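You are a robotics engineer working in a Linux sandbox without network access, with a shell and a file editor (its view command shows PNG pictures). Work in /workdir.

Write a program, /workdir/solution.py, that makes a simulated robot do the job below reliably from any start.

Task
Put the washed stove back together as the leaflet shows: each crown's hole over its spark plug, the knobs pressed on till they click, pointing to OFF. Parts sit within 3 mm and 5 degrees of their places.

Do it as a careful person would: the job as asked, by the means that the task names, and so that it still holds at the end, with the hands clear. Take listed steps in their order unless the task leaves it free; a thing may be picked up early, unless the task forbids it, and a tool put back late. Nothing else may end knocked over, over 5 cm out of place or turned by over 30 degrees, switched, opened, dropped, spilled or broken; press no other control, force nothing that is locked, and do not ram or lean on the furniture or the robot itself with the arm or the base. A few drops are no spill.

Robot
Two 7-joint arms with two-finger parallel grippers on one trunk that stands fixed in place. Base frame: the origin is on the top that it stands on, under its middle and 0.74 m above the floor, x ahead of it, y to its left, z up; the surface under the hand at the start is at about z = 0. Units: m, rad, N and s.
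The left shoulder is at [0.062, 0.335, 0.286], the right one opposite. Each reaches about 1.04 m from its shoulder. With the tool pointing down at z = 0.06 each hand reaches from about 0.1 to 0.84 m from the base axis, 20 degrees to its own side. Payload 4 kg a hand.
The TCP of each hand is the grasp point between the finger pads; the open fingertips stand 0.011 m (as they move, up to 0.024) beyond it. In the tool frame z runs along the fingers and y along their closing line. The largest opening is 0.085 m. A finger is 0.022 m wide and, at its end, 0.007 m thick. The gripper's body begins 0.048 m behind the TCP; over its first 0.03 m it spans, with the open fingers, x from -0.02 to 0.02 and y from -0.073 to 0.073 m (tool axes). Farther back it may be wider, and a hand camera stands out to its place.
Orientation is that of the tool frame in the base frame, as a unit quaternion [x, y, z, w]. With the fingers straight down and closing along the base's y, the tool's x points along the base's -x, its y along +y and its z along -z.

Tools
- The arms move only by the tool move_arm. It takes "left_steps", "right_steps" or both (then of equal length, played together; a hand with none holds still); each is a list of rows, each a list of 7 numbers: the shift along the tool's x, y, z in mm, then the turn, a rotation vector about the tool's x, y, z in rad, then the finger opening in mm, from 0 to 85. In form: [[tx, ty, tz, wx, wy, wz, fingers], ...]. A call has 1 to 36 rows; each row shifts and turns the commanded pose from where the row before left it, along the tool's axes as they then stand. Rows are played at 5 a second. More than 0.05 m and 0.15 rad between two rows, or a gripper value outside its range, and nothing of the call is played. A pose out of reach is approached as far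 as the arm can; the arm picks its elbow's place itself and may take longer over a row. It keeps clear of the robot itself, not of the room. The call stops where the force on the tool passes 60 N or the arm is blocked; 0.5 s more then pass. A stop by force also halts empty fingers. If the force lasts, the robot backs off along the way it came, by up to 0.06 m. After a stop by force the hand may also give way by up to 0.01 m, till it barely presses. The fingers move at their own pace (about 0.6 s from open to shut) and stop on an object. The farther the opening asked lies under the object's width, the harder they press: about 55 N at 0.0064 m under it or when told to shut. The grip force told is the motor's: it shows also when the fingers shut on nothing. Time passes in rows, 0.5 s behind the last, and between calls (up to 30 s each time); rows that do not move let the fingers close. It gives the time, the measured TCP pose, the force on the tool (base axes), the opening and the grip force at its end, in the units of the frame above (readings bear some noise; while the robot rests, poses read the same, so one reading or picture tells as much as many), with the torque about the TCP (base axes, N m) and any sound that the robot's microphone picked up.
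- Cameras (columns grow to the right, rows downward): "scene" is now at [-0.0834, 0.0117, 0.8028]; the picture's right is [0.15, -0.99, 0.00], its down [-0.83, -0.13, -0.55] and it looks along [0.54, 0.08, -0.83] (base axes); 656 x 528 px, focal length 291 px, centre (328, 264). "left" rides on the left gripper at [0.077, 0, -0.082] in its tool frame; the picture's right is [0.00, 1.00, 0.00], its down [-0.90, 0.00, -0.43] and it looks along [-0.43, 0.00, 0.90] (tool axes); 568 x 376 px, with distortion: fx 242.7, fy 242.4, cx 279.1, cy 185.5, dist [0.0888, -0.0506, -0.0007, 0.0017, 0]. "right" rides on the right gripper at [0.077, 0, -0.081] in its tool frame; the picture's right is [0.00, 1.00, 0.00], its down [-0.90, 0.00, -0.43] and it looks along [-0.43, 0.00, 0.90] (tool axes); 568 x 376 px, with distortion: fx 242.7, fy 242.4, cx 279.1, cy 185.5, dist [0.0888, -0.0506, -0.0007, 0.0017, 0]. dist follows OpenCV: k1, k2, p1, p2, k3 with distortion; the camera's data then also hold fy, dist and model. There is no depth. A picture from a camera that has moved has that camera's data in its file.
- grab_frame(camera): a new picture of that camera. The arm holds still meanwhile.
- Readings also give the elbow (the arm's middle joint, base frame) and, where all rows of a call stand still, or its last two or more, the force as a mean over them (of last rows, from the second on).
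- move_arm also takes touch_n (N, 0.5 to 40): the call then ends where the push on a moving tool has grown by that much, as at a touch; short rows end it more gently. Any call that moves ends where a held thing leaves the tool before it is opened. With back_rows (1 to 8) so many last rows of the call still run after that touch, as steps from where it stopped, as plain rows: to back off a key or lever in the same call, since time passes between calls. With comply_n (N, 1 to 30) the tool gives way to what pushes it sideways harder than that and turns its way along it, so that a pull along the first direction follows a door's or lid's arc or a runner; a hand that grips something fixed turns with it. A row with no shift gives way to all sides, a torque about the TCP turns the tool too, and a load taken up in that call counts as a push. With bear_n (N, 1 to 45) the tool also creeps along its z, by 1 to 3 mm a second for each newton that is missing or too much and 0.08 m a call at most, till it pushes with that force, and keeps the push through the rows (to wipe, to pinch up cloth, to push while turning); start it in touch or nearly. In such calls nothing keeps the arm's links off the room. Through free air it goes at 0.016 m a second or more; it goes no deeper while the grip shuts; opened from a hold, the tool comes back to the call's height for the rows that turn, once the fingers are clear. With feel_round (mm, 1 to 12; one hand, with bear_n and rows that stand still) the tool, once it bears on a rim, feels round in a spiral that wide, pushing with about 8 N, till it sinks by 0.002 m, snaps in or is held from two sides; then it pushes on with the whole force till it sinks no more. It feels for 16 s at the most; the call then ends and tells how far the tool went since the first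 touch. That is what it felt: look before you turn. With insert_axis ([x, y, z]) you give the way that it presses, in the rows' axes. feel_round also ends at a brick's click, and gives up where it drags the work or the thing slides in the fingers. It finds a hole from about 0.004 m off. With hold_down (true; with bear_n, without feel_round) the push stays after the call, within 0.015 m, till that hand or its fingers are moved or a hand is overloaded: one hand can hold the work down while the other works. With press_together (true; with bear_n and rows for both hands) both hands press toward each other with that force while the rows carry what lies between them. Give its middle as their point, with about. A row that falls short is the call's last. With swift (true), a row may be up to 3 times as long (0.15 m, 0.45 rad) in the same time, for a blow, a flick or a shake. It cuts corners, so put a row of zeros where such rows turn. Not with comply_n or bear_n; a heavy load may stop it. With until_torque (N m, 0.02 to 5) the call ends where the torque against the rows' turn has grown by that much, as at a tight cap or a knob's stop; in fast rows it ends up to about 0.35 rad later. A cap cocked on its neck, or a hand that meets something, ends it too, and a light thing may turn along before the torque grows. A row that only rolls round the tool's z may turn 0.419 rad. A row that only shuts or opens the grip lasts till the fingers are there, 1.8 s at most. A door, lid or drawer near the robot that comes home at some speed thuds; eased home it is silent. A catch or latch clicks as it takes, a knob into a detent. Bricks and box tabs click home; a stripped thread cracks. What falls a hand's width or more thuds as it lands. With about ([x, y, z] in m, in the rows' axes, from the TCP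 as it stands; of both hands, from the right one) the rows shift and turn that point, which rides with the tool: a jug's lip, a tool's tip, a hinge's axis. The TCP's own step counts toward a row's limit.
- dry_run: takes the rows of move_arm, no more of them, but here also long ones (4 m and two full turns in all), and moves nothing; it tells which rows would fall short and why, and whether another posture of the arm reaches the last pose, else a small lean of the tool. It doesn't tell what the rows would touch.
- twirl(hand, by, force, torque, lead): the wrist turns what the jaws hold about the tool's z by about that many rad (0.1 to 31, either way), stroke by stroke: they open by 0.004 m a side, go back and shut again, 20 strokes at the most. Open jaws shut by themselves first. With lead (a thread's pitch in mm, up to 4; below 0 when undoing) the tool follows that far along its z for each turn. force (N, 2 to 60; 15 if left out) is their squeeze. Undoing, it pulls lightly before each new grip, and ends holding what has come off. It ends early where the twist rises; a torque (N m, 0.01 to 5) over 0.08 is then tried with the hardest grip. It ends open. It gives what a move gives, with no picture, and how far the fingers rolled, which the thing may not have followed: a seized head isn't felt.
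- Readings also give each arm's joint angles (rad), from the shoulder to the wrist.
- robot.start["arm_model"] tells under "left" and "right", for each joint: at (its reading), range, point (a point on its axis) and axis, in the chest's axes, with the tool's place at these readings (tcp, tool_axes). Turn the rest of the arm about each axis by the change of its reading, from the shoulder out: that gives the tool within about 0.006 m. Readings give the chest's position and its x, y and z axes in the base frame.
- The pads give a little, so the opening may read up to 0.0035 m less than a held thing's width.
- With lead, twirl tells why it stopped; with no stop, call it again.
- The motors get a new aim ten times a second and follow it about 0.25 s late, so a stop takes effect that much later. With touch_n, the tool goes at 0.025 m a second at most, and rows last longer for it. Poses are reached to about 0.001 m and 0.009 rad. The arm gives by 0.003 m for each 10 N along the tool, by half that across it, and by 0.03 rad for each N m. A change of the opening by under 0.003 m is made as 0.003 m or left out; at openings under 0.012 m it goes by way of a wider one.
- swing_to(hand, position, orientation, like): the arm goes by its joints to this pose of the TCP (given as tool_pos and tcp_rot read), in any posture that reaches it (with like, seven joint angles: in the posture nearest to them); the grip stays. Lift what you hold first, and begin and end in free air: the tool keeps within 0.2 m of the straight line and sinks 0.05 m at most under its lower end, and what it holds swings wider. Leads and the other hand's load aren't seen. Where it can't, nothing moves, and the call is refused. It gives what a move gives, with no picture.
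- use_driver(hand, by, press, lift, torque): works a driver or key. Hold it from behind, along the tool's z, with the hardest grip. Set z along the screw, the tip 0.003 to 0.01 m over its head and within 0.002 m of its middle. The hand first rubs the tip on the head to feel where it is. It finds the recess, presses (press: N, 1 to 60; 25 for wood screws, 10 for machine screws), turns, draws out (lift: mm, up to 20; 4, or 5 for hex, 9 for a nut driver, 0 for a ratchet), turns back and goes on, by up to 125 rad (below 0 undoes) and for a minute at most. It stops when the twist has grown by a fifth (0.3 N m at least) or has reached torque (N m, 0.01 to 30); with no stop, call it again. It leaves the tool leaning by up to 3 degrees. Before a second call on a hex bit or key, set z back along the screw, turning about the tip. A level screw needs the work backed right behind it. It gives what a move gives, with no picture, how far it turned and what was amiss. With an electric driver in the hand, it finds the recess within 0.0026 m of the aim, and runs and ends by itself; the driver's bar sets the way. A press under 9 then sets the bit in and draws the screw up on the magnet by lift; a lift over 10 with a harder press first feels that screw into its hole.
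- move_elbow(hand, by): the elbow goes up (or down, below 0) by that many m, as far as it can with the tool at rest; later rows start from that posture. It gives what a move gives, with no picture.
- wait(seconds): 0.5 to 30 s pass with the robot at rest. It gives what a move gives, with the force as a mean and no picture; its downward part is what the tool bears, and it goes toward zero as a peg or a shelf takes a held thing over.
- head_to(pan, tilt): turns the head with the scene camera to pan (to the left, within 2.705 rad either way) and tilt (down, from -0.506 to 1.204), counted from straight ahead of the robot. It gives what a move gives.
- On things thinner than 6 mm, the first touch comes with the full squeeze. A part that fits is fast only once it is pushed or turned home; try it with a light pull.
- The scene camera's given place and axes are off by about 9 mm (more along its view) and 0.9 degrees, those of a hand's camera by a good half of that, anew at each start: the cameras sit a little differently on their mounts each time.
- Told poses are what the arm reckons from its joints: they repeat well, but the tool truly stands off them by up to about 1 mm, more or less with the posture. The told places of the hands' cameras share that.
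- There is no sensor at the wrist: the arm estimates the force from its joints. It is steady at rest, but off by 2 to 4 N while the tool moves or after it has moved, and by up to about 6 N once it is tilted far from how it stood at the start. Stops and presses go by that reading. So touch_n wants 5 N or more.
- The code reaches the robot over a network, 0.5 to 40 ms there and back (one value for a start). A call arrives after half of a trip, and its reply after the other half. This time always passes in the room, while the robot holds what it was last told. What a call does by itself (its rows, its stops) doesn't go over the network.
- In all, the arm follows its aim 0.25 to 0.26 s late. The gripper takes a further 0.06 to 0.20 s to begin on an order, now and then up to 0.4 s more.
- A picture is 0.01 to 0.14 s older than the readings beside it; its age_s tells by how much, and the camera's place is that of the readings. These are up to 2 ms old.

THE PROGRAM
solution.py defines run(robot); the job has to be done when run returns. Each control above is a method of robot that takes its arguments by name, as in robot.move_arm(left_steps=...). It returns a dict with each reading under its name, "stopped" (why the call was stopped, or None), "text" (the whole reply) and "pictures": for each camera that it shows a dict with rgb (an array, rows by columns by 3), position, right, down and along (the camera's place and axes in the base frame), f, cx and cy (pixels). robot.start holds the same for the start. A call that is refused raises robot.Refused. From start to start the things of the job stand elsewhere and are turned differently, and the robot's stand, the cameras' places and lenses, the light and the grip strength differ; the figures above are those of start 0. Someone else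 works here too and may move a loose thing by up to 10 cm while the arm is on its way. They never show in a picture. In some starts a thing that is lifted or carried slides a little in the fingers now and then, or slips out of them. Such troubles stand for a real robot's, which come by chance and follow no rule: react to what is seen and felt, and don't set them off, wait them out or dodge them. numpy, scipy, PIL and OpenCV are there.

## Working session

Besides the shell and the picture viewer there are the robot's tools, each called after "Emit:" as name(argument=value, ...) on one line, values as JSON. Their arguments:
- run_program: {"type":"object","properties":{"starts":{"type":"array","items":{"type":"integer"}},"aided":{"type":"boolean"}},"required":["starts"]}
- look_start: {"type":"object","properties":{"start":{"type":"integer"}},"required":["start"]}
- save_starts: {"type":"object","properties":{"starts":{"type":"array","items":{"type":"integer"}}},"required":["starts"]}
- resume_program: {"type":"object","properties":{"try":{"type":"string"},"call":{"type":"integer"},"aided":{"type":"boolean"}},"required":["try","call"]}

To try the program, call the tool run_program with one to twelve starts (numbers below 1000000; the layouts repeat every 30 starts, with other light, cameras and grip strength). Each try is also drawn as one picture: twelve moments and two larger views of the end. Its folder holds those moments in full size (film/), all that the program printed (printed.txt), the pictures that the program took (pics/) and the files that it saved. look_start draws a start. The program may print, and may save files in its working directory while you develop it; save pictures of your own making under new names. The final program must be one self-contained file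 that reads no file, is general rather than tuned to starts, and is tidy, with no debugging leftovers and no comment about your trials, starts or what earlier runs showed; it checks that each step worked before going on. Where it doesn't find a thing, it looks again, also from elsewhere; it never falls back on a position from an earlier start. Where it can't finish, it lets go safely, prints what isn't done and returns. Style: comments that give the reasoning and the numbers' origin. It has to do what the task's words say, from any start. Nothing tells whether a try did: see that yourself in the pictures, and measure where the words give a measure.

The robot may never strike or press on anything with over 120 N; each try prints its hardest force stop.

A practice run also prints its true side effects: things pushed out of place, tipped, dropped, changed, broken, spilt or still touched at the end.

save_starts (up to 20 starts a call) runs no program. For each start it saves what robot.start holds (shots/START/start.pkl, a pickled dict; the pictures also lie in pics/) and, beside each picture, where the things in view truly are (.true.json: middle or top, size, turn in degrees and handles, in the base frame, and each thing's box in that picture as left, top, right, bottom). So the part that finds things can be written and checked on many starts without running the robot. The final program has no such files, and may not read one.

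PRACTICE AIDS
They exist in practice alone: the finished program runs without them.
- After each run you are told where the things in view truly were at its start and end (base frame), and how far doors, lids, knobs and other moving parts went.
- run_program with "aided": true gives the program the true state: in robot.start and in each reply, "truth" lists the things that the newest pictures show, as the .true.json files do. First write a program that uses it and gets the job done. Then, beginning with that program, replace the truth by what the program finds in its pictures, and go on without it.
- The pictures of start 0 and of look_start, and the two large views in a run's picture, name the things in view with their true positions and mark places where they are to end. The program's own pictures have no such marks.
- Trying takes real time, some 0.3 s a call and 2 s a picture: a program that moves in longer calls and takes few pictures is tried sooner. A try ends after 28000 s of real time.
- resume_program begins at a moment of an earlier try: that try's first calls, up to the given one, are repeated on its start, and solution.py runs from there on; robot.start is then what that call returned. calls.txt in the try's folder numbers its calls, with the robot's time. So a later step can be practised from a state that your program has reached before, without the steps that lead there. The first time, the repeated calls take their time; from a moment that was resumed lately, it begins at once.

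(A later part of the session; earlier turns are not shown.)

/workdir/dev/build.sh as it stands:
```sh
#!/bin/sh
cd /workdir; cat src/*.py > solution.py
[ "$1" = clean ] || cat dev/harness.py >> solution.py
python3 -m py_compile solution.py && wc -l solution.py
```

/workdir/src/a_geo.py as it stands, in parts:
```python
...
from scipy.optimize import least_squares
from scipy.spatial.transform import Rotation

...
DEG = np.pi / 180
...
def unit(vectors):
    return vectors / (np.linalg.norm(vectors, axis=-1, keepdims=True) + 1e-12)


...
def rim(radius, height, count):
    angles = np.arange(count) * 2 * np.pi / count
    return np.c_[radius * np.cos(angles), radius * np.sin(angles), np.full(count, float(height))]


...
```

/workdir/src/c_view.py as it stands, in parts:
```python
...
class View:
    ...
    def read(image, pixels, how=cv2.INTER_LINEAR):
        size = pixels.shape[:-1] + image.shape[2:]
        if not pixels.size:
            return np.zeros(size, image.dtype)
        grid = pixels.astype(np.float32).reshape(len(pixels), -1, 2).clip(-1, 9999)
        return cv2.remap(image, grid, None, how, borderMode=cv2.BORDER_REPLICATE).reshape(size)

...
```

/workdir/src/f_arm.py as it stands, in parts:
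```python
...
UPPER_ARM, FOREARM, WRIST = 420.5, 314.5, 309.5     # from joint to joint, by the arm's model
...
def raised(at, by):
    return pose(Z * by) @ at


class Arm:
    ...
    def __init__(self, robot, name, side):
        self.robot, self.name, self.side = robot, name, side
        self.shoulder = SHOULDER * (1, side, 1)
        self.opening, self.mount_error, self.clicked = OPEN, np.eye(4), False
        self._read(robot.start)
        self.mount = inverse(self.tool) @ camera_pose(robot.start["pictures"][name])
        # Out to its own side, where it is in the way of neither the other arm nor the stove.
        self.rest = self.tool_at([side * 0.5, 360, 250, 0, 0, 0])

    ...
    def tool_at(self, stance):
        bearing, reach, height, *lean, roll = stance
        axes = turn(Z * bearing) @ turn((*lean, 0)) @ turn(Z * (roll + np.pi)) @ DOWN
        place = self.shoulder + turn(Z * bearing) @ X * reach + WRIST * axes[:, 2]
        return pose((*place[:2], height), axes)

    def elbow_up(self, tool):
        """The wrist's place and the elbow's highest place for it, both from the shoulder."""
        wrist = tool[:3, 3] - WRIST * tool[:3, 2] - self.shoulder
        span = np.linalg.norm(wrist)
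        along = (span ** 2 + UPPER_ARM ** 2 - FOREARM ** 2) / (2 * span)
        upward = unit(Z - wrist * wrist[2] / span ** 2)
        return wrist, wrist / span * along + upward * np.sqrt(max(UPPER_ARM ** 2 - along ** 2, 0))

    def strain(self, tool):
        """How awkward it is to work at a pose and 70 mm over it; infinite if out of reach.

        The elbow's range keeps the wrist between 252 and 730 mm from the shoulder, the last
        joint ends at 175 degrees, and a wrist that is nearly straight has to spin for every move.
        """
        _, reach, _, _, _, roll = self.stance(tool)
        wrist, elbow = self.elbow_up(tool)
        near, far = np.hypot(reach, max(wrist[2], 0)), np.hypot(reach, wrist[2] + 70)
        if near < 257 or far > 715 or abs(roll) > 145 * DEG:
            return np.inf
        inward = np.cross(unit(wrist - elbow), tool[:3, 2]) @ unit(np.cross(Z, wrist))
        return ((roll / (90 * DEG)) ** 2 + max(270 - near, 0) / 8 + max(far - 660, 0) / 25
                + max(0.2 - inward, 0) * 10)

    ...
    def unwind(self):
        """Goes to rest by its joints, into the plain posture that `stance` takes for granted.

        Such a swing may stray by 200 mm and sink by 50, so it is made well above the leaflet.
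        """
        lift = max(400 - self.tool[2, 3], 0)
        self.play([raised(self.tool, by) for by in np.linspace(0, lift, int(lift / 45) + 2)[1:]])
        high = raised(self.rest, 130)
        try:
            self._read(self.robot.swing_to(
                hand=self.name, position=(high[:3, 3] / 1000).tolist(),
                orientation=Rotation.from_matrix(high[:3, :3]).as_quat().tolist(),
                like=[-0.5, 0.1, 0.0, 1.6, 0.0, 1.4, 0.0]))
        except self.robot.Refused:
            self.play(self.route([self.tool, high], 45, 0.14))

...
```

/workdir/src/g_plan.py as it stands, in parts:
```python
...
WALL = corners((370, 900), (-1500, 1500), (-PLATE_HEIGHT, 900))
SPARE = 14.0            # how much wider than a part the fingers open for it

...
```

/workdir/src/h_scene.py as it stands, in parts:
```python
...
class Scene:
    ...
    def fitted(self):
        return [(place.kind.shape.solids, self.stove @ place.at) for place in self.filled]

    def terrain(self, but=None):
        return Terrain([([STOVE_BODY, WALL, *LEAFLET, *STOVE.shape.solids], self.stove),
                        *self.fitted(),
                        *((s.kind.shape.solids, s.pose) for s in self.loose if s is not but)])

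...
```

View /workdir/m.png

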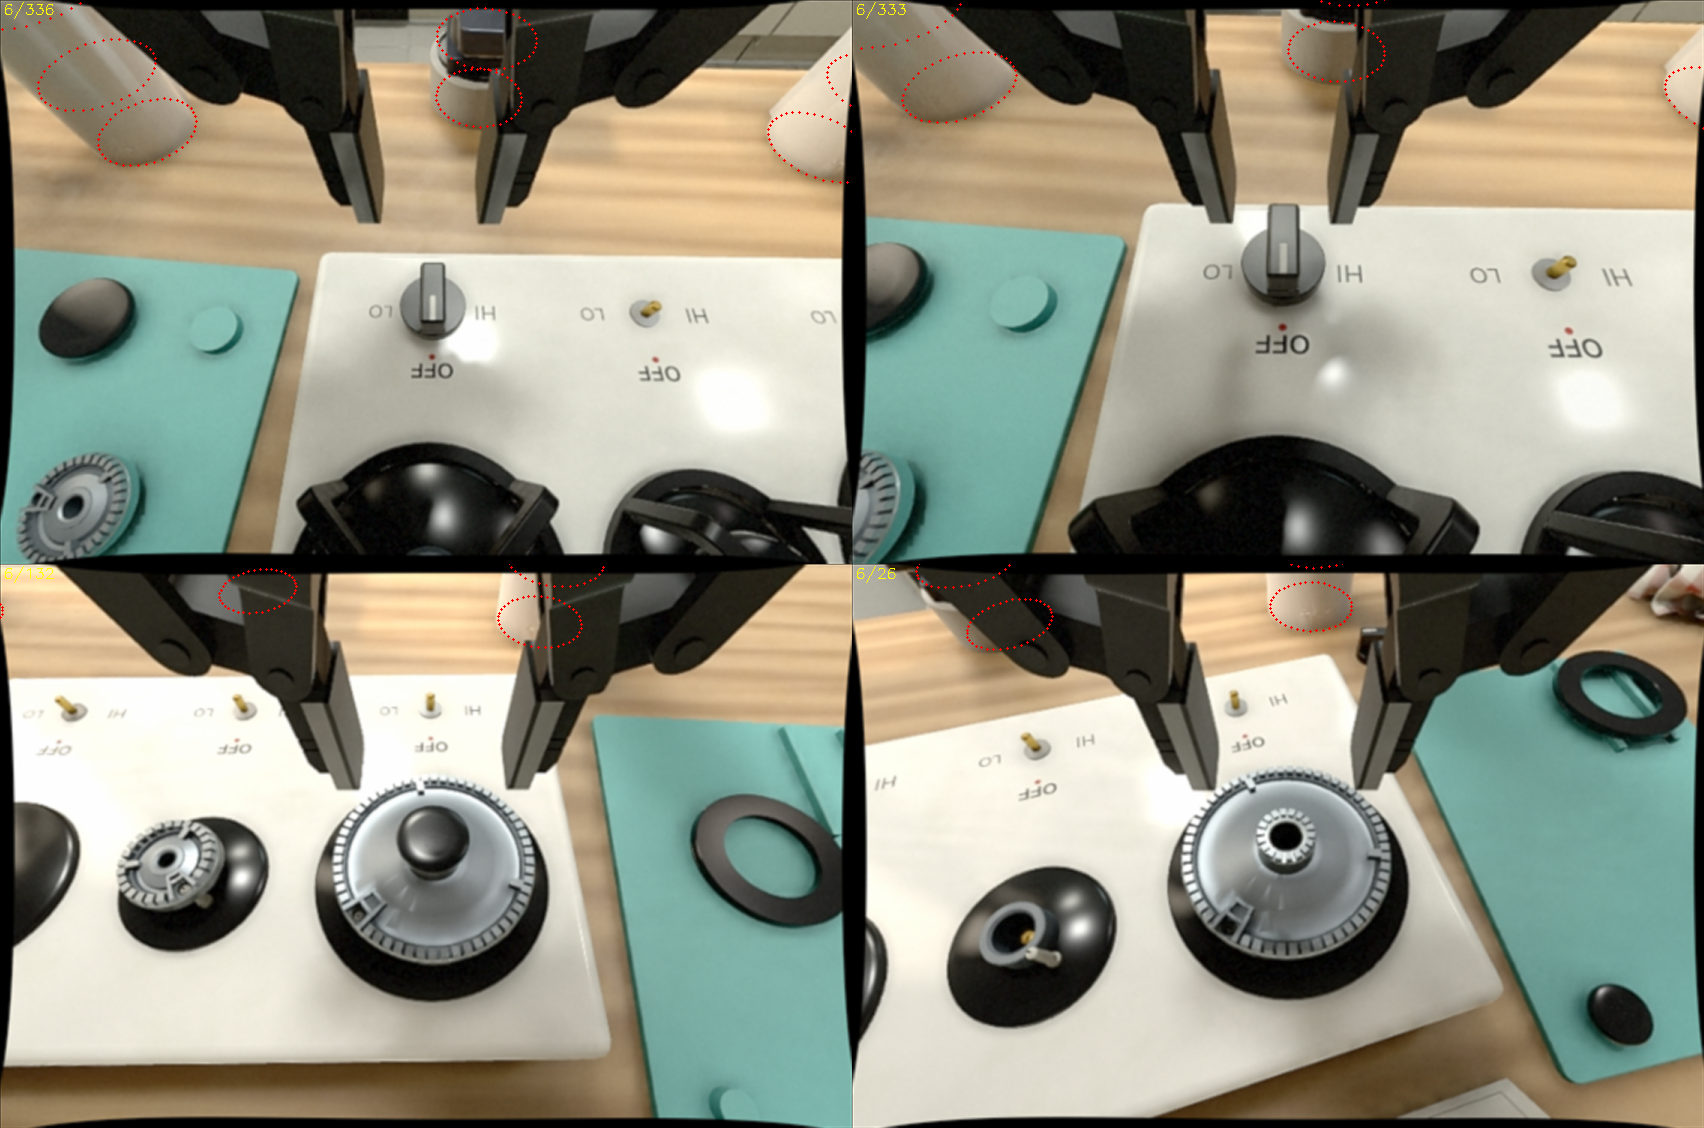

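```bash
cd /workdir; python3 - <<'E'
p='/workdir/src/f_arm.py'; s=open(p).read()
s=s.replace("self.rest = self.tool_at([side * 0.5, 360, 250, 0, 0, 0])","""self.rest = self.tool_at([side * 0.8, 360, 230, 0, 0, 0])
        # The middle lines of the head's mast and of the other arm, which mirrors this one at rest.
        self.neighbours = np.vstack([np.linspace((0, 0, 0), (0, 0, 800), 20),
                                     self.links(self.rest) * (1, -1, 1),
                                     np.linspace(self.shoulder * (1, -1, 0), self.shoulder * (1, -1, 1), 8)])""")
s=s.replace('''    def strain(self, tool):''','''    def links(self, tool):
        """Points along the arm's middle line, from the shoulder to the gripper's housing."""
        wrist, elbow = self.elbow_up(tool)
        joints = [0 * wrist, elbow, wrist, wrist + tool[:3, 2] * (WRIST - 75)]
        return self.shoulder + np.linspace(joints[:-1], joints[1:], 8).reshape(-1, 3)

    def strain(self, tool):''')
s=s.replace('''        inward = np.cross(unit(wrist - elbow), tool[:3, 2]) @ unit(np.cross(Z, wrist))
        return ((roll / (90 * DEG)) ** 2 + max(270 - near, 0) / 8 + max(far - 660, 0) / 25
                + max(0.2 - inward, 0) * 10)''','''        room = cdist(self.links(tool), self.neighbours).min()
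        if room < 140:
            return np.inf
        inward = np.cross(unit(wrist - elbow), tool[:3, 2]) @ unit(np.cross(Z, wrist))
        return ((roll / (90 * DEG)) ** 2 + max(270 - near, 0) / 8 + max(far - 620, 0) / 40
                + max(190 - room, 0) / 15 + max(0.15 - inward, 0) * 10)''')
s=s.replace("joint ends at 175 degrees, and a wrist that is nearly straight has to spin for every move.","joint ends at 175 degrees, the links are 92 mm thick, and a wrist that is nearly straight\n        has to spin for every move.")
s=s.replace("raised(self.rest, 130)","raised(self.rest, 130)")
open(p,'w').write(s)
p='/workdir/src/a_geo.py'; s=open(p).read()
s=s.replace("from scipy.spatial.transform","from scipy.spatial.distance import cdist\nfrom scipy.spatial.transform")
open(p,'w').write(s)
p='/workdir/src/g_plan.py'; s=open(p).read()
s=s.replace("SPARE = 14.0 ","# The robot's own feet, in the base frame.\nCOLUMNS = [rim(50, 330, 16) + (x, y, 0) for x, y in ((60, 330), (0, 0), (60, -330))]\nSPARE = 14.0 ")
open(p,'w').write(s)
p='/workdir/src/h_scene.py'; s=open(p).read()
s=s.replace("                        *self.fitted(),\n","                        (COLUMNS, np.eye(4)), *self.fitted(),\n")
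open(p,'w').write(s)
E
dev/build.sh; cd dev;  python3 t12.py $(seq 0 14) | cut -d' ' -f1,4- & python3 t12.py $(seq 15 29)| cut -d' ' -f1,4-; wait
```

```text
1491 solution.py
0 mcr:r/0 scr:l/2 lcr:l/0 rri:l/0 cca:l/1 sca:r-8/0 mca:r-16/2 mtr:r/0 str:r/0 ltr:l/0 kkn:l-40/14> kkn:r/0 kkn:r-16/6e kkn:r/2 2s
1 mcr:r/1 scr:r-16/4 lcr:l/0 rri:l/0 cca:l-8/1 sca:l/0 mca:r-8/1 mtr:r/0 str:r/0 ltr:l/0 kkn:l-32/13>e kkn:l/0 kkn:l-8/7e kkn:r/2 2s
2 mcr:r/1 scr:l/1 lcr:l/0 rri:l/0 cca:l-8/1 sca:l/0 mca:r/0 mtr:r/0 str:r/0 ltr:l/0 kkn:l-8/5 kkn:r/1 unseen 2s
3 mcr:r/1 scr:l-8/1 lcr:l/0 rri:l/0 cca:l-8/2 sca:r-8/0 mca:r-8/1 mtr:r/0 str:r/0 ltr:l/0 kkn:l-40/17>e kkn:r/2 kkn:r/0 kkn:r-16/7 2s
4 mcr:r/1 scr:l/1 lcr:l/0 rri:l/0 cca:l8/0 sca:l8/0 mca:r-8/1 mtr:r/0 str:r/0 ltr:l/0 kkn:l-32/13>e kkn:l/0 kkn:r/0 kkn:r/2 2s
5 mcr:r/1 scr:r/1 lcr:l/0 rri:l/0 cca:l-8/2 sca:r-8/0 mca:r-16/2 mtr:r/0 str:r/0 ltr:l/0 kkn:l-16/5 kkn:r-8/2 kkn:r/2 2s
6 mcr:r/1 scr:l/1 lcr:l/0 rri:l/0 cca:l/0 sca:l/0 mca:r-8/1 mtr:r/0 str:r/0 ltr:l/0 kkn:l-24/11>e kkn:l/0 kkn:l8/8 kkn:r/1 2s
7 mcr:r/0 scr:r/0 lcr:l-8/1 rri:l/0 cca:l/0 sca:r-8/0 mca:r-16/2 mtr:r/0 str:r/0 ltr:l/0 kkn:l-32/12>e kkn:l/1 kkn:r-24/11>e kkn:l/1 kkn:r-8/4 2s
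8 mcr:r/1 scr:r/1 lcr:l/0 rri:l/0 cca:l/0 sca:r-8/0 mca:r-8/1 mtr:r/0 str:r/0 ltr:l/0 kkn:l-32/13>e kkn:l/1 kkn:r-16/5 kkn:r/1 2s
9 mcr:r/1 scr:l/1 lcr:l/0 rri:l/0 cca:l/1 sca:l/0 mca:r-8/1 mtr:r/0 str:r/0 ltr:l/0 kkn:l-16/5 kkn:r-8/5e kkn:r/1 2s
10 mcr:l/1 scr:l/0 lcr:l-8/1 rri:l/0 cca:l-8/1 sca:r-8/1 mca:r-16/2 mtr:r/0 str:r/0 ltr:l/0 kkn:l-8/7e kkn:r-8/2 unseen 2s
11 mcr:r/1 scr:r/1 lcr:l/0 rri:l/0 cca:l-8/1 sca:l/0 mca:r-8/1 mtr:r/0 str:r/0 ltr:l/0 kkn:l-16/5 kkn:r/2 kkn:r-16/8e 2s
12 mcr:r/1 scr:l/1 lcr:l/0 rri:l/0 cca:l/0 sca:l/0 mca:r-8/0 mtr:r/0 str:r/0 ltr:l/0 kkn:l-8/2 kkn:l8/5 kkn:r/2e 2s
13 mcr:r/1 scr:r8/2 lcr:l/1 rri:l/0 cca:l/1 sca:l/0 mca:r-8/1 mtr:r/0 str:r/0 ltr:l/0 kkn:l-24/8> kkn:l/0 kkn:r/0 kkn:r-16/5 2s
14 mcr:r/1 scr:l/1 lcr:l/0 rri:l/0 cca:l/0 sca:l/0 mca:r-8/1 mtr:r/0 str:r/0 ltr:l/0 kkn:l-24/11>e kkn:l/0 kkn:r/0 kkn:r-16/8 2s
15 mcr:r/0 scr:r/1 lcr:l/0 rri:l/0 cca:l/0 sca:r-8/0 mca:r-8/1 mtr:r/0 str:r/0 ltr:l/0 kkn:l-32/10> kkn:l/0 kkn:r-16/5 kkn:r/2 2s
16 mcr:r/1 scr:l/4 lcr:l/0 rri:l/0 cca:l-8/1 sca:l/0 mca:r-8/1 mtr:r/0 str:r/0 ltr:l/0 kkn:l-24/12>e kkn:l/0 kkn:l/1 kkn:r-8/3e 2s
17 mcr:r-8/1 scr:r/3 lcr:l-8/1 rri:l/0 cca:l/0 sca:r-8/0 mca:l16/4 mtr:r/0 str:r/0 ltr:l/0 kkn:l-32/13> kkn:l/2 kkn:r-16/5 kkn:r-40/25> kkn:r-8/7 2s
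18 mcr:r/0 scr:r/2 lcr:l-8/1 rri:l/0 cca:l/1 sca:r-8/1 mca:r-16/3 mtr:r/0 str:l/0 ltr:l/0 kkn:l-40/15> kkn:r/2 kkn:r-8/2 kkn:r-32/17> kkn:l-16/5 2s
19 mcr:r/1 scr:l/1 lcr:l-8/1 rri:l/0 cca:l/0 sca:r-8/0 mca:r-16/2 mtr:r/0 str:l/0 ltr:l/0 kkn:l-24/9> kkn:l/1 kkn:r/1 kkn:r-24/12 2s
20 mcr:l/1 scr:r/0 lcr:l/0 rri:l/0 cca:l-8/1 sca:r/0 mca:r-8/0 mtr:r/0 str:r/0 ltr:l/0 kkn:l-8/5 kkn:l/5 unseen 2s
21 mcr:r/1 scr:r/1 lcr:l/0 rri:l/0 cca:l/0 sca:l/0 mca:r-8/1 mtr:r/0 str:r/0 ltr:l/0 kkn:l-16/5 kkn:r-16/5 kkn:r-8/2 2s
22 mcr:r-16/2 scr:l/1 lcr:l-16/2 rri:l-8/1 cca:l/1 sca:r-16/2 mca:l16/5 mtr:r/0 str:l/0 ltr:l/0 kkn:l-32/12> kkn:l/1 kkn:l16/10 unseen 2s
23 mcr:r/1 scr:r/2 lcr:l/0 rri:l/0 cca:l-16/2 sca:l/0 mca:r-8/1 mtr:r/0 str:r/0 ltr:l/0 kkn:r/2 kkn:r-24/10> kkn:l/0 unseen 2s
24 mcr:r/1 scr:r/0 lcr:l-8/1 rri:l/0 cca:l-8/1 sca:r-8/0 mca:r-16/2 mtr:r/0 str:l/0 ltr:l/0 kkn:l-32/14>e kkn:l/0 kkn:r-8/3 kkn:l-16/8 2s
25 mcr:r/0 scr:r-8/2 lcr:l/0 rri:l/0 cca:l8/0 sca:l/0 mca:r-8/1 mtr:r/0 str:r/0 ltr:l/0 kkn:l-32/13>e kkn:l/0 kkn:r/1 kkn:l-8/8 2s
26 mcr:r/1 scr:r-8/3 lcr:l/0 rri:l/0 cca:l/0 sca:l8/0 mca:r-8/1 mtr:r/0 str:r/0 ltr:l/0 kkn:l-32/12> kkn:r/0 kkn:r/2 kkn:r16/9e 2s
27 mcr:r/1 scr:l/1 lcr:l-8/1 rri:l/0 cca:l8/1 sca:r-8/0 mca:r-16/2 mtr:r/0 str:r/0 ltr:l/0 kkn:l-32/11> kkn:l/1 kkn:l/6e kkn:r-8/13> kkn:r/6 2s
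28 mcr:r/0 scr:l/1 lcr:l/0 rri:l/0 cca:l-8/1 sca:r-8/0 mca:r-16/2 mtr:r/0 str:r/0 ltr:l/0 kkn:l-32/12> kkn:r/1 kkn:r-32/13> kkn:l/1 kkn:r-8/13> kkn:r/5 3s
29 mcr:r/1 scr:r/1 lcr:l/0 rri:l/0 cca:l-8/1 sca:r-8/1 mca:r-16/2 mtr:r/0 str:r/0 ltr:l/0 kkn:r8/8e kkn:r-16/6 kkn:r/2 2s
```

Emit:
run_program(starts=[0,17,19], aided=true)

```text
start 0: the program ran to its end; ended at 556 s after 352 calls; force stops 0; side effects: none; picture: runs/008_start0/film.png
truly, at the start (base frame, m): table stove middle [0.365, 0.093, 0.045], turned -89.0 degrees; stove ring middle [0.288, 0.547, 0.019], turned -94.0 degrees; large stove crown middle [0.333, 0.411, 0.027], turned -19.0 degrees; centre stove cap middle [0.512, 0.38, 0.018], turned -94.0 degrees; large trivet middle [0.512, 0.583, 0.035], turned -42.0 degrees; small stove crown middle [0.342, -0.175, 0.019], turned 62.0 degrees; small stove cap middle [0.267, -0.195, 0.018], turned -94.0 degrees; small trivet middle [0.476, -0.219, 0.037], turned -109.0 degrees; medium stove crown middle [0.333, -0.296, 0.02], turned -97.0 degrees; medium stove cap middle [0.261, -0.285, 0.018], turned -94.0 degrees; medium trivet middle [0.464, -0.348, 0.037], turned -74.0 degrees; stove knob middle [0.159, 0.37, 0.014], turned 164.0 degrees; stove knob middle [0.343, -0.404, 0.022], turned -67.0 degrees; stove knob middle [0.257, -0.398, 0.022], turned -178.0 degrees; stove leaflet middle [0.625, 0.098, 0.133], turned -89.0 degrees; teal trivet board middle [0.371, -0.282, 0.009], turned -94.0 degrees
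truly, at the end (base frame, m): table stove middle [0.365, 0.093, 0.045], turned -89.0 degrees; stove ring middle [0.396, 0.213, 0.099], turned -154.0 degrees; large stove crown middle [0.395, 0.214, 0.092], turned -50.0 degrees; centre stove cap middle [0.394, 0.214, 0.112], turned -93.0 degrees; large trivet middle [0.396, 0.214, 0.095], turned -89.0 degrees; small stove crown middle [0.397, 0.082, 0.084], turned 41.0 degrees; small stove cap middle [0.398, 0.082, 0.096], turned -93.0 degrees; small trivet middle [0.397, 0.082, 0.095], turned -89.0 degrees; medium stove cap middle [0.399, -0.04, 0.098], turned -32.0 degrees; medium trivet middle [0.399, -0.039, 0.095], turned 1.0 degrees; stove knob middle [0.271, -0.042, 0.082], turned -89.0 degrees; stove knob middle [0.344, -0.402, 0.022], turned -67.0 degrees; stove knob middle [0.306, -0.331, 0.022], turned -154.0 degrees; teal trivet board middle [0.371, -0.282, 0.009], turned -94.0 degrees; teal burner board middle [0.383, 0.474, 0.009], turned -94.0 degrees; yellow t-shirt middle [0.174, -0.6, 0.022], its own corners (two of the hem, then the upper outer ends) [[0.224, -0.576, 0.003], [0.169, -0.606, 0.002], [0.141, -0.538, 0.001], [0.217, -0.715, 0.001]], the middle of its top edge [0.128, -0.635, 0.002], 22% lying open
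medium crown: it isn't where it was
knob: the right arm fell short
knob: it doesn't go into its place
knob: it doesn't go into its place
knob: it doesn't go into its place
knob: it doesn't go into its place
knob: it doesn't go into its place
le "solution.py", line 1391, in withdraw
    self.travel(raised(back, 30), carry(inverse(plan.hold.tool), np.vstack(kind.shape.solids)))
    ~~~~~~~~~~~^^^^^^^^^^^^^^^^^^^^^^^^^^^^^^^^^^^^^^^^^^^^^^^^^^^^^^^^^^^^^^^^^^^^^^^^^^^^^^^^
  File "solution.py", line 1151, in travel
    arm.glide(*stops, **pace)
    ~~~~~~~~~^^^^^^^^^^^^^^^^
  File "solution.py", line 865, in glide
    reply = self.play(self.route([self.tool, *stops], step, swing) + [stops[-1]])
  File "solution.py", line 858, in play
    raise Setback("it slipped out of the fingers")
<run_path>.Setback: it slipped out of the fingers

start 17: the program ran to its end; ended at 377 s after 214 calls; force stops 0; side effects: none; picture: runs/008_start17/film.png
truly, at the start (base frame, m): table stove middle [0.275, 0.14, 0.045], turned -90.0 degrees; stove ring middle [0.191, 0.579, 0.019], turned -92.0 degrees; large stove crown middle [0.242, 0.445, 0.027], turned -17.0 degrees; centre stove cap middle [0.421, 0.421, 0.018], turned -92.0 degrees; large trivet middle [0.469, 0.575, 0.035], turned -131.0 degrees; small stove crown middle [0.245, -0.11, 0.019], turned 23.0 degrees; small stove cap middle [0.175, -0.14, 0.018], turned -90.0 degrees; small trivet middle [0.417, -0.15, 0.037], turned 166.0 degrees; medium stove crown middle [0.265, -0.225, 0.02], turned 60.0 degrees; medium stove cap middle [0.175, -0.23, 0.018], turned -90.0 degrees; medium trivet middle [0.414, -0.347, 0.035], turned 7.0 degrees; stove knob middle [0.0, 0.43, 0.014], turned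 -142.0 degrees; stove knob middle [0.255, -0.31, 0.022], turned -125.0 degrees; stove knob middle [0.147, -0.344, 0.022], turned -85.0 degrees; stove leaflet middle [0.533, 0.151, 0.133], turned -91.0 degrees; teal trivet board middle [0.285, -0.22, 0.009], turned -90.0 degrees
truly, at the end (base frame, m): table stove middle [0.275, 0.14, 0.045], turned -90.0 degrees; stove ring middle [0.307, 0.26, 0.099], turned 179.0 degrees; large stove crown middle [0.307, 0.261, 0.092], turned -51.0 degrees; centre stove cap middle [0.307, 0.26, 0.112], turned 178.0 degrees; large trivet middle [0.307, 0.261, 0.095], turned 180.0 degrees; small stove crown middle [0.307, 0.128, 0.084], turned 40.0 degrees; small stove cap middle [0.309, 0.131, 0.097], turned -90.0 degrees; small trivet middle [0.308, 0.128, 0.095], turned -180.0 degrees; medium stove crown middle [0.308, 0.007, 0.085], turned -19.0 degrees; medium stove cap middle [0.307, 0.006, 0.098], turned -136.0 degrees; medium trivet middle [0.308, 0.008, 0.095], turned 90.0 degrees; stove knob middle [0.179, 0.128, 0.082], turned -90.0 degrees; stove knob middle [0.255, -0.31, 0.022], turned -125.0 degrees; stove knob middle [0.147, -0.344, 0.022], turned -85.0 degrees; teal burner board middle [0.289, 0.51, 0.009], turned -92.0 degrees; yellow t-shirt middle [0.073, -0.55, 0.022], its own corners (two of the hem, then the upper outer ends) [[0.124, -0.527, 0.003], [0.069, -0.556, 0.002], [0.041, -0.488, 0.001], [0.117, -0.665, 0.001]], the middle of its top edge [0.028, -0.585, 0.002], 22% lying open
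large crown: the two looks at it disagree
knob: the left arm fell short
knob: no grip reaches it
knob: no grip reaches it
knob: no grip reaches it
knob: no grip reaches it
knob: no grip reaches it
knob: no grip reaches it
not done: ['knob', 'knob', 'knob']

start 19: the program ran to its end; ended at 472 s after 255 calls; force stops 0; side effects: none; picture: runs/008_start19/film.png
truly, at the start (base frame, m): table stove middle [0.322, 0.139, 0.045], turned -90.0 degrees; stove ring middle [0.23, 0.576, 0.019], turned -90.0 degrees; large stove crown middle [0.286, 0.444, 0.027], turned -15.0 degrees; centre stove cap middle [0.466, 0.427, 0.018], turned -90.0 degrees; large trivet middle [0.409, 0.616, 0.037], turned 3.0 degrees; small stove crown middle [0.315, -0.14, 0.019], turned -110.0 degrees; small stove cap middle [0.225, -0.14, 0.018], turned -90.0 degrees; small trivet middle [0.435, -0.15, 0.037], turned -105.0 degrees; medium stove crown middle [0.315, -0.225, 0.02], turned 60.0 degrees; medium stove cap middle [0.225, -0.23, 0.018], turned -90.0 degrees; medium trivet middle [0.493, -0.304, 0.035], turned -180.0 degrees; stove knob middle [0.191, 0.435, 0.022], turned -65.0 degrees; stove knob middle [0.393, -0.332, 0.022], turned -72.0 degrees; stove knob middle [0.232, -0.343, 0.022], turned -135.0 degrees; teal trivet board middle [0.335, -0.22, 0.009], turned -90.0 degrees; stove leaflet middle [0.58, 0.158, 0.133], turned -90.0 degrees
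truly, at the end (base frame, m): table stove middle [0.322, 0.139, 0.045], turned -90.0 degrees; stove ring middle [0.354, 0.26, 0.099], turned -166.0 degrees; large stove crown middle [0.353, 0.26, 0.092], turned -50.0 degrees; centre stove cap middle [0.353, 0.259, 0.112], turned -90.0 degrees; large trivet middle [0.353, 0.26, 0.095], turned -90.0 degrees; small stove cap middle [0.355, 0.128, 0.096], turned -120.0 degrees; small trivet middle [0.355, 0.126, 0.095], turned -90.0 degrees; medium stove crown middle [0.354, 0.005, 0.085], turned -19.0 degrees; medium stove cap middle [0.354, 0.005, 0.098], turned -75.0 degrees; medium trivet middle [0.355, 0.006, 0.095], turned -180.0 degrees; stove knob middle [0.226, 0.126, 0.082], turned -90.0 degrees; stove knob middle [0.227, 0.005, 0.082], turned -90.0 degrees; stove knob middle [0.232, -0.343, 0.022], turned -135.0 degrees; teal burner board middle [0.331, 0.511, 0.009], turned -90.0 degrees; yellow t-shirt middle [0.123, -0.55, 0.022], its own corners (two of the hem, then the upper outer ends) [[0.174, -0.526, 0.003], [0.119, -0.556, 0.002], [0.091, -0.488, 0.001], [0.167, -0.665, 0.001]], the middle of its top edge [0.078, -0.585, 0.002], 22% lying open; towel middle [0.129, 0.846, 0.024], its own corners [[0.178, 0.784, 0.02], [0.067, 0.728, 0.004], [0.136, 0.792, 0.064], [0.241, 1.017, 0.001]], 24% lying open
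large crown: it isn't where it was
knob: the left arm fell short
knob: the right arm fell short
knob: the left arm fell short
knob: the left arm fell short
knob: the left arm fell short
knob: the left arm fell short
knob: the left arm fell short
not done: ['knob', 'knob', 'knob']
```

```bash
cd /workdir; ls; ls runs | tail -20; wc -l src/* dev/*.py; cat dev/build.sh
```

```text
__pycache__
dev
m.png
m2.png
m3.png
pics
runs
shots
solution.py
src
start0
tab.py
tab.txt
tab2.py
002_start1
004_start0
005_start0
006_start0
007_start17
007_start22
007_start6
008_start0
008_start17
008_start19
   103 src/a_geo.py
    91 src/b_shape.py
   196 src/c_view.py
   135 src/d_parts.py
   198 src/e_find.py
   186 src/f_arm.py
   113 src/g_plan.py
    97 src/h_scene.py
   291 src/i_job.py
    41 dev/ba.py
    30 dev/ba2.py
    41 dev/base.py
    12 dev/crop.py
    26 dev/e1.py
    29 dev/e2.py
    45 dev/e3.py
    79 dev/geo1.py
    33 dev/geo2.py
    34 dev/geo3.py
    29 dev/geo4.py
    17 dev/geo5.py
    81 dev/harness.py
    37 dev/lib.py
    14 dev/mont.py
    28 dev/off.py
    37 dev/p1.py
    38 dev/pfit.py
     9 dev/plugs.py
     5 dev/t1.py
    28 dev/t10.py
    13 dev/t11.py
    28 dev/t12.py
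    10 dev/t13.py
    13 dev/t2.py
     7 dev/t3.py
    15 dev/t4.py
     9 dev/t5.py
    14 dev/t6.py
    20 dev/t7.py
    11 dev/t8.py
    15 dev/t9.py
  2258 total
#!/bin/sh
cd /workdir; cat src/*.py > solution.py
[ "$1" = clean ] || cat dev/harness.py >> solution.py
python3 -m py_compile solution.py && wc -l solution.py
```

```bash
cd /workdir; cat src/a_geo* src/b_shape* src/c_view*
```

```text
"""Puts the washed table stove back together as its leaflet shows.

Order: crowns, ring, caps, trivets, knobs. Everything is found with the two hand cameras, by
fitting the edges of simple shape models to their pictures.

Lengths are in mm. A pose is a 4 x 4 matrix in the base frame unless its name says otherwise.
"""
import copy
import functools
import itertools
from collections import namedtuple
from dataclasses import dataclass

import cv2
import numpy as np
from scipy.optimize import least_squares
from scipy.spatial.distance import cdist
from scipy.spatial.transform import Rotation

# ---------------------------------------------------------------------------------- geometry

X, Y, Z = np.eye(3)
DEG = np.pi / 180


def turn(vector):
    """The rotation matrix of a rotation vector."""
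    return cv2.Rodrigues(np.array(vector, float))[0]


def rotvec(matrix):
    return Rotation.from_matrix(matrix[:3, :3]).as_rotvec()


def pose(place=(0, 0, 0), axes=np.eye(3)):
    matrix = np.eye(4)
    matrix[:3, :3], matrix[:3, 3] = axes, place
    return matrix


def spin(axis, angle):
    return pose(axes=turn(axis * angle))


def inverse(at):
    return pose(-at[:3, 3] @ at[:3, :3], at[:3, :3].T)


def carry(at, points):
    """Points of a body's own frame, in the frame where the body has the pose `at`."""
    return np.asarray(points, float) @ at[:3, :3].T + at[:3, 3]


def nudge(at, step):
    """A pose shifted by step[:3] and turned about its own origin by step[3:]."""
    return pose(at[:3, 3] + step[:3], turn(step[3:6]) @ at[:3, :3])


def offset(at, origin):
    """The step that nudge needs to get from `origin` to `at`."""
    return np.r_[at[:3, 3] - origin[:3, 3], rotvec(at[:3, :3] @ origin[:3, :3].T)]


def wrap(angle, period=2 * np.pi):
    return (angle + period / 2) % period - period / 2


def unit(vectors):
    return vectors / (np.linalg.norm(vectors, axis=-1, keepdims=True) + 1e-12)


def apart(a, b):
    """The level distance between two poses."""
    return float(np.hypot(*(a[:2, 3] - b[:2, 3])))


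def lean_of(up):
    """The shortest rotation vector that takes the vertical to the direction `up`."""
    return unit(np.cross(Z, up)) * np.arccos(np.clip(up[2], -1, 1))


def tilt(at):
    return float(np.arccos(np.clip(at[2, 2], -1, 1)))


def levelled(at):
    return pose(at[:3, 3], turn(-lean_of(at[:3, 2])) @ at[:3, :3])


def heading(at):
    flat = levelled(at)
    return float(np.arctan2(flat[1, 0], flat[0, 0]))


def rim(radius, height, count):
    angles = np.arange(count) * 2 * np.pi / count
    return np.c_[radius * np.cos(angles), radius * np.sin(angles), np.full(count, float(height))]


def corners(x, y, z):
    return np.array(list(itertools.product(x, y, z)), float)


# -------------------------------------------------------------------------------- shape models

# How much a step up in brightness, and one in colourfulness, count as an edge.
GREY, COLOUR, EITHER, COLOURED_INSIDE = (1.0, 0.0), (0.0, 0.6), (1.0, 0.4), (0.5, -0.5)


class Shape:
    """A body as the cameras see it: points along its edges, and the convex solids it fills.

    An edge point is either on a crease of a dark body, which shows only while it lies on the
    body's outline, or on a mark, a step in brightness that shows whenever its face does.
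    """

    def __init__(self):
        self.solids = []
        self.points, self.along, self.face, self.other = (np.zeros((0, 3)) for _ in range(4))
        self.mix, self.is_mark = np.zeros((0, 2)), np.zeros(0, bool)

    def _add(self, points, along, face, other, is_mark, mix=GREY):
        """`other` is a crease's second face, or the way to a mark's brighter side."""
        new = np.broadcast_arrays(points, along, face, other)
        old = self.points, self.along, self.face, self.other
        self.points, self.along, self.face, self.other = map(np.vstack, zip(old, new))
        self.mix = np.vstack([self.mix, np.tile(mix, (len(points), 1))])
        self.is_mark = np.r_[self.is_mark, np.full(len(points), is_mark)]

    def _line(self, start, end, spacing, *look):
        count = max(1, round(np.linalg.norm(end - start) / spacing))
        points = start + (np.arange(count)[:, None] + 0.5) / count * (end - start)
        self._add(points, unit(end - start), *look)

    @staticmethod
    def _sides(profile):
        """The outward normals of a counter-clockwise polygon's sides."""
        steps = np.roll(profile, -1, 0) - profile
        return unit(steps[:, ::-1] * (1, -1))

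    def fill(self, profile, centre=(0, 0, 0)):
        """A solid turned about z from a convex, counter-clockwise (radius, height) polygon."""
        spokes = np.stack([rim(radius, height, 24) + centre for radius, height in profile], 1)
        if min(radius for radius, _ in profile) > 0:
            self.solids += list(np.concatenate([spokes, np.roll(spokes, 1, 0)], 1))
        else:
            self.solids.append(spokes.reshape(-1, 3))
        return self

    def turned(self, profile, count, centre=(0, 0, 0), mix=GREY):
        """Such a solid, with its outline."""
        sides, out = self._sides(np.array(profile, float)), rim(1, 0, count)
        for i, (radius, height) in enumerate(profile):
            if radius > 0:
                faces = [out * sides[k, 0] + Z * sides[k, 1] for k in (i - 1, i)]
                self._add(out * radius + Z * height + centre, np.cross(Z, out), *faces, False, mix)
        return self.fill(profile, centre)

    def post(self, radius, height, centre, mix):
        """An upright pin, with the outline of its flanks."""
        out = rim(1, 0, 16)
        for before, after in zip(np.roll(out, 1, 0), out):
            foot = centre + unit(before + after) * radius
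            self._line(foot, foot + Z * height, 1.5, before, after, False, mix)
        return self.fill([(0, 0), (radius, 0), (radius, height), (0, height)], centre)

    def slab(self, profile, thickness, angle=0.0, spacing=3.0):
        """A plate cut to a convex, counter-clockwise (x, z) polygon and turned about z."""
        axes = turn(Z * angle)
        plane, across = axes[:, ::2].T, axes[:, 1]
        profile = np.array(profile, float)
        tips, sides, half = profile @ plane, self._sides(profile) @ plane, across * thickness / 2
        for i, tip in enumerate(tips):
            self._line(tip - half, tip + half, spacing, sides[i - 1], sides[i], False)
            for sign in (-1, 1):
                self._line(tips[i - 1] + sign * half, tip + sign * half, spacing,
                           sides[i - 1], sign * across, False)
        self.solids.append(np.vstack([tips - half, tips + half]))
        return self

    def stroke(self, start, end, bright, angle=0.0, spacing=1.5):
        """A straight mark on a level face, turned about z."""
        axes = turn(Z * angle)
        self._line(axes @ start, axes @ end, spacing, Z, axes @ bright, True)
        return self

    def circle(self, radius, centre, count, mix=GREY, bright_outside=True):
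        """A round mark on a level face."""
        out = rim(1, 0, count)
        self._add(out * radius + centre, np.cross(Z, out), Z, out if bright_outside else -out,
                  True, mix)
        return self


# ------------------------------------------------------------------------------------ the hand

def fingertip(opening):
    """How far the fingertips stand beyond the TCP.

    They swing on 56 mm links: 11 mm beyond it when open, 24 mm when shut.
    """
    return 11 + 56 * (np.sqrt(1 - ((opening / 2 - 5.5) / 56) ** 2) - 0.751)


def finger_solids(opening):
    """Convex solids round both fingers and their links, in the tool frame."""
    inner, tip = opening / 2, fingertip(opening)
    pad = corners((-11, 11), (inner, inner + 7), (tip - 40, tip))
    rib = corners((-9, 9), (inner + 7, inner + 13), (tip - 40, tip - 4))
    outer_link = np.vstack([corners((-14, 14), (inner + 3, inner + 14), [tip - 38]),
                            corners((-14, 14), (inner + 3, inner + 33), [tip - 45]),
                            corners((-14, 14), (30, 70), [tip - 85])])
    inner_link = np.vstack([corners((-20, 20), (inner + 1, inner + 13), [tip - 42]),
                            corners((-20, 20), (6, 20), [-75])])
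    return [solid * (1, side, 1)
            for solid in (pad, rib, outer_link, inner_link) for side in (-1, 1)]


# ------------------------------------------------------------------------------------ pictures

def camera_pose(picture):
    left, _, right = np.linalg.svd(np.array([picture[k] for k in ("right", "down", "along")]).T)
    return pose(np.array(picture["position"]) * 1000, left @ right)


def slopes(layers):
    """The directions in which brightness and colourfulness rise, fading where they barely do."""
    fields = []
    for layer, faint in ((np.log(layers[..., 0] + 15), 0.05), (layers[..., 1].copy(), 0.025)):
        rise = [cv2.Sobel(layer, cv2.CV_32F, *order, scale=1 / 8) for order in ((1, 0), (0, 1))]
        size = cv2.magnitude(*rise) + faint
        fields += [part / size for part in rise]
    return np.dstack(fields)


class View:
    """A hand camera's picture, freed of lens distortion, with the camera's pose."""

    def __init__(self, picture, tool, opening, mount_error):
        self.focal = np.array([picture["f"], picture.get("fy", picture["f"])])
        self.centre = np.array([picture["cx"], picture["cy"]])
        lens = np.diag([*self.focal, 1.0])
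        lens[:2, 2] = self.centre
        rgb = np.ascontiguousarray(picture["rgb"], np.uint8)
        maps = cv2.initUndistortRectifyMap(lens, np.array(picture.get("dist", np.zeros(5)), float),
                                           None, lens, rgb.shape[1::-1], cv2.CV_32FC1)
        colour = cv2.remap(rgb.astype(np.float32), *maps, cv2.INTER_CUBIC).clip(0, 255)
        self.colour = cv2.GaussianBlur(colour, (0, 0), 0.6)
        red, green, blue = self.colour.transpose(2, 0, 1)
        self.grey = cv2.cvtColor(self.colour, cv2.COLOR_RGB2GRAY)
        # The teal mats and the wood have colour and the parts have none. That sets a part off
        # even where it is bare metal, has a highlight or borders on its own shadow.
        tint = np.maximum(green - red, red - blue).clip(0) / (self.grey + 25)
        self.layers = np.dstack([self.grey, cv2.GaussianBlur(tint.clip(0, 0.6), (0, 0), 0.6)])
        self.slopes = slopes(self.layers)
        self.outside = cv2.remap(np.zeros(rgb.shape[:2], np.uint8), *maps, cv2.INTER_NEAREST,
                                 borderValue=1)
        self.outside[[0, -1]] = self.outside[:, [0, -1]] = 1
        self.told, self.tool, self.opening = camera_pose(picture), tool, opening
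        self.calibrate(mount_error)

    def calibrate(self, mount_error):
        self.pose = self.told @ mount_error
        fingers = self.silhouette(finger_solids(self.opening), self.tool)
        self.hidden = cv2.dilate(fingers | self.outside, np.ones((5, 5), np.uint8))

    def project(self, points):
        local = (points - self.pose[:3, 3]) @ self.pose[:3, :3]
        return local[..., :2] / np.maximum(local[..., 2:], 1.0) * self.focal + self.centre

    def lift(self, pixel, height):
        """The point at this height that a pixel shows."""
        ray = self.pose[:3, :3] @ np.r_[(pixel - self.centre) / self.focal, 1]
        return self.pose[:3, 3] + ray * (height - self.pose[2, 3]) / min(ray[2], -1e-3)

    def silhouette(self, solids, at):
        mask = np.zeros(self.grey.shape, np.uint8)
        for solid in solids:
            pixels = (self.project(carry(at, solid)) * 16).clip(-2e5, 2e5).astype(np.int32)
            cv2.fillConvexPoly(mask, cv2.convexHull(pixels), 1, cv2.LINE_8, 4)
        return mask

    def without(self, *bodies):
        """This view less what lies behind these (solids, pose), or is lost against their black."""
        rest = copy.copy(self)
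        for solids, at in bodies:
            rest.hidden = rest.hidden | cv2.dilate(self.silhouette(solids, at), None)
        return rest

    @staticmethod
    def read(image, pixels, how=cv2.INTER_LINEAR):
        size = pixels.shape[:-1] + image.shape[2:]
        if not pixels.size:
            return np.zeros(size, image.dtype)
        grid = pixels.astype(np.float32).reshape(len(pixels), -1, 2).clip(-1, 9999)
        return cv2.remap(image, grid, None, how, borderMode=cv2.BORDER_REPLICATE).reshape(size)

    def shows(self, points):
        return self.read(self.hidden, self.project(points), cv2.INTER_NEAREST) == 0

    def edges(self, shape, at):
        """The shape's edge points that this view should show.

        Gives their numbers, their pixels, the picture's direction to their brighter side, and
        how many pixels they move that way for each mm along the base axes.
        """
        axes = at[:3, :3]
        rays = unit(shape.points - carry(inverse(at), self.pose[:3, 3]))
        first, second = (rays * shape.face).sum(1), (rays * shape.other).sum(1)
        index = np.flatnonzero(np.where(shape.is_mark, first < -0.3, first * second < 0))
        is_mark, points = shape.is_mark[index], carry(at, shape.points[index])
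        bright = shape.other[index] + shape.face[index] * ~is_mark[:, None]
        across = np.cross(shape.along[index], rays[index])
        across *= np.sign((across * bright).sum(1))[:, None]
        across = across @ axes.T
        normals = (across @ self.pose[:3, :2]) / self.focal
        length = np.linalg.norm(normals, axis=1, keepdims=True) + 1e-12
        normals /= length
        depth = np.maximum((points - self.pose[:3, 3]) @ self.pose[:3, 2:3], 1.0)
        gain, pixels = across / length / depth, self.project(points)
        beside = pixels + 2 * normals
        keep = self.shows(points) & (self.read(self.hidden, beside, cv2.INTER_NEAREST) == 0)
        if not is_mark.all():
            body = self.silhouette(shape.solids, at)
            keep &= is_mark | (self.read(body, beside, cv2.INTER_NEAREST) == 0)
        return index[keep], pixels[keep], normals[keep], gain[keep]

    def steps(self, mix, pixels, normals, reach):
        """Along each normal: how far off the likeliest step is, and its contrast."""
        marks = np.arange(-reach - 1.5, reach + 1.6, 0.5)
        lines = self.read(self.layers, pixels[:, None] + marks[:, None] * normals[:, None])
        lines[..., 0] /= 2 * lines[..., 0].mean(1, keepdims=True) + 30
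        rise = ((lines[:, 4:] - lines[:, :-4]) * mix[:, None]).clip(0).sum(2)
        before, here, after = rise[:, :-2], rise[:, 1:-1], rise[:, 2:]
        marks = marks[3:-3]
        contrast = here * (here >= before) * (here >= after)
        best = np.argmax(contrast * np.exp(-(marks / reach) ** 2), 1)
        pick = np.arange(len(best)), best
        bend = np.minimum(before[pick] - 2 * here[pick] + after[pick], -1e-6)
        return marks[best] + (0.25 * (before - after)[pick] / bend).clip(-0.5, 0.5), contrast[pick]


def firmness(shift, turns, axes=np.eye(3), pivot=(0, 0, 0)):
    """The weight matrix of a belief that a pose is right to these mm and degrees.

    They count along and about `axes`, at the point that lies `pivot` from the pose's origin.
    """
    frame = np.kron(np.eye(2), axes.T)
    frame[:3, 3:] = axes.T @ np.cross(np.eye(3), pivot).T
    spread = np.r_[np.broadcast_to(shift, 3), np.broadcast_to(turns, 3) * DEG]
    return frame.T @ np.diag(spread ** -2.0) @ frame


class Fit:
    """The pose in which a shape's edges best meet the edges in some views.

    `score` is the share of the expected edge points that has a clear edge within about a pixel,
    and `weight` tells how firmly the pictures alone hold each direction of the pose.
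    """

    BLEED = 0.35    # px that a bright side bleeds over an edge, from blur under the camera's gamma
    FAINT = 0.06    # the contrast below which a step may be grain or a soft shadow

    def __init__(self, shape, views, start, belief, prior=None, reaches=(6, 4, 3, 2, 2)):
        self.pose, bleed = start, self.BLEED
        prior = start if prior is None else prior
        for reach in reaches:
            slopes, errors, trust = [], [], []
            for view in views:
                index, pixels, normals, gain = view.edges(shape, self.pose)
                found, contrast = view.steps(shape.mix[index], pixels, normals, reach)
                lever = np.cross(shape.points[index] @ self.pose[:3, :3].T, gain)
                slopes.append(np.c_[gain, lever, -np.ones(len(gain))])
                errors.append(found + bleed)
                trust.append((contrast / self.FAINT - 0.5).clip(0, 1))
            slopes, errors, trust = map(np.concatenate, (slopes, errors, trust))
            hold = np.zeros((7, 7))
            hold[:6, :6], hold[6, 6] = belief, 0.1 ** -2
            pull = hold @ np.r_[offset(prior, self.pose), self.BLEED - bleed]
            step, miss = np.zeros(7), errors
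            for softness in (0.6, 0.4, 0.3):
                weighted = slopes.T * trust / (1 + (miss / (softness * reach)) ** 2) ** 2
                step = np.linalg.solve(weighted @ slopes + hold, weighted @ errors + pull)
                miss = errors - slopes @ step
            self.pose, bleed = nudge(self.pose, step), bleed + step[6]
        self.weight = (weighted @ slopes)[:6, :6]
        self.count = len(miss)
        self.score = float((trust * np.exp(-miss ** 2 / 1.5)).sum() / max(self.count, 12))
```

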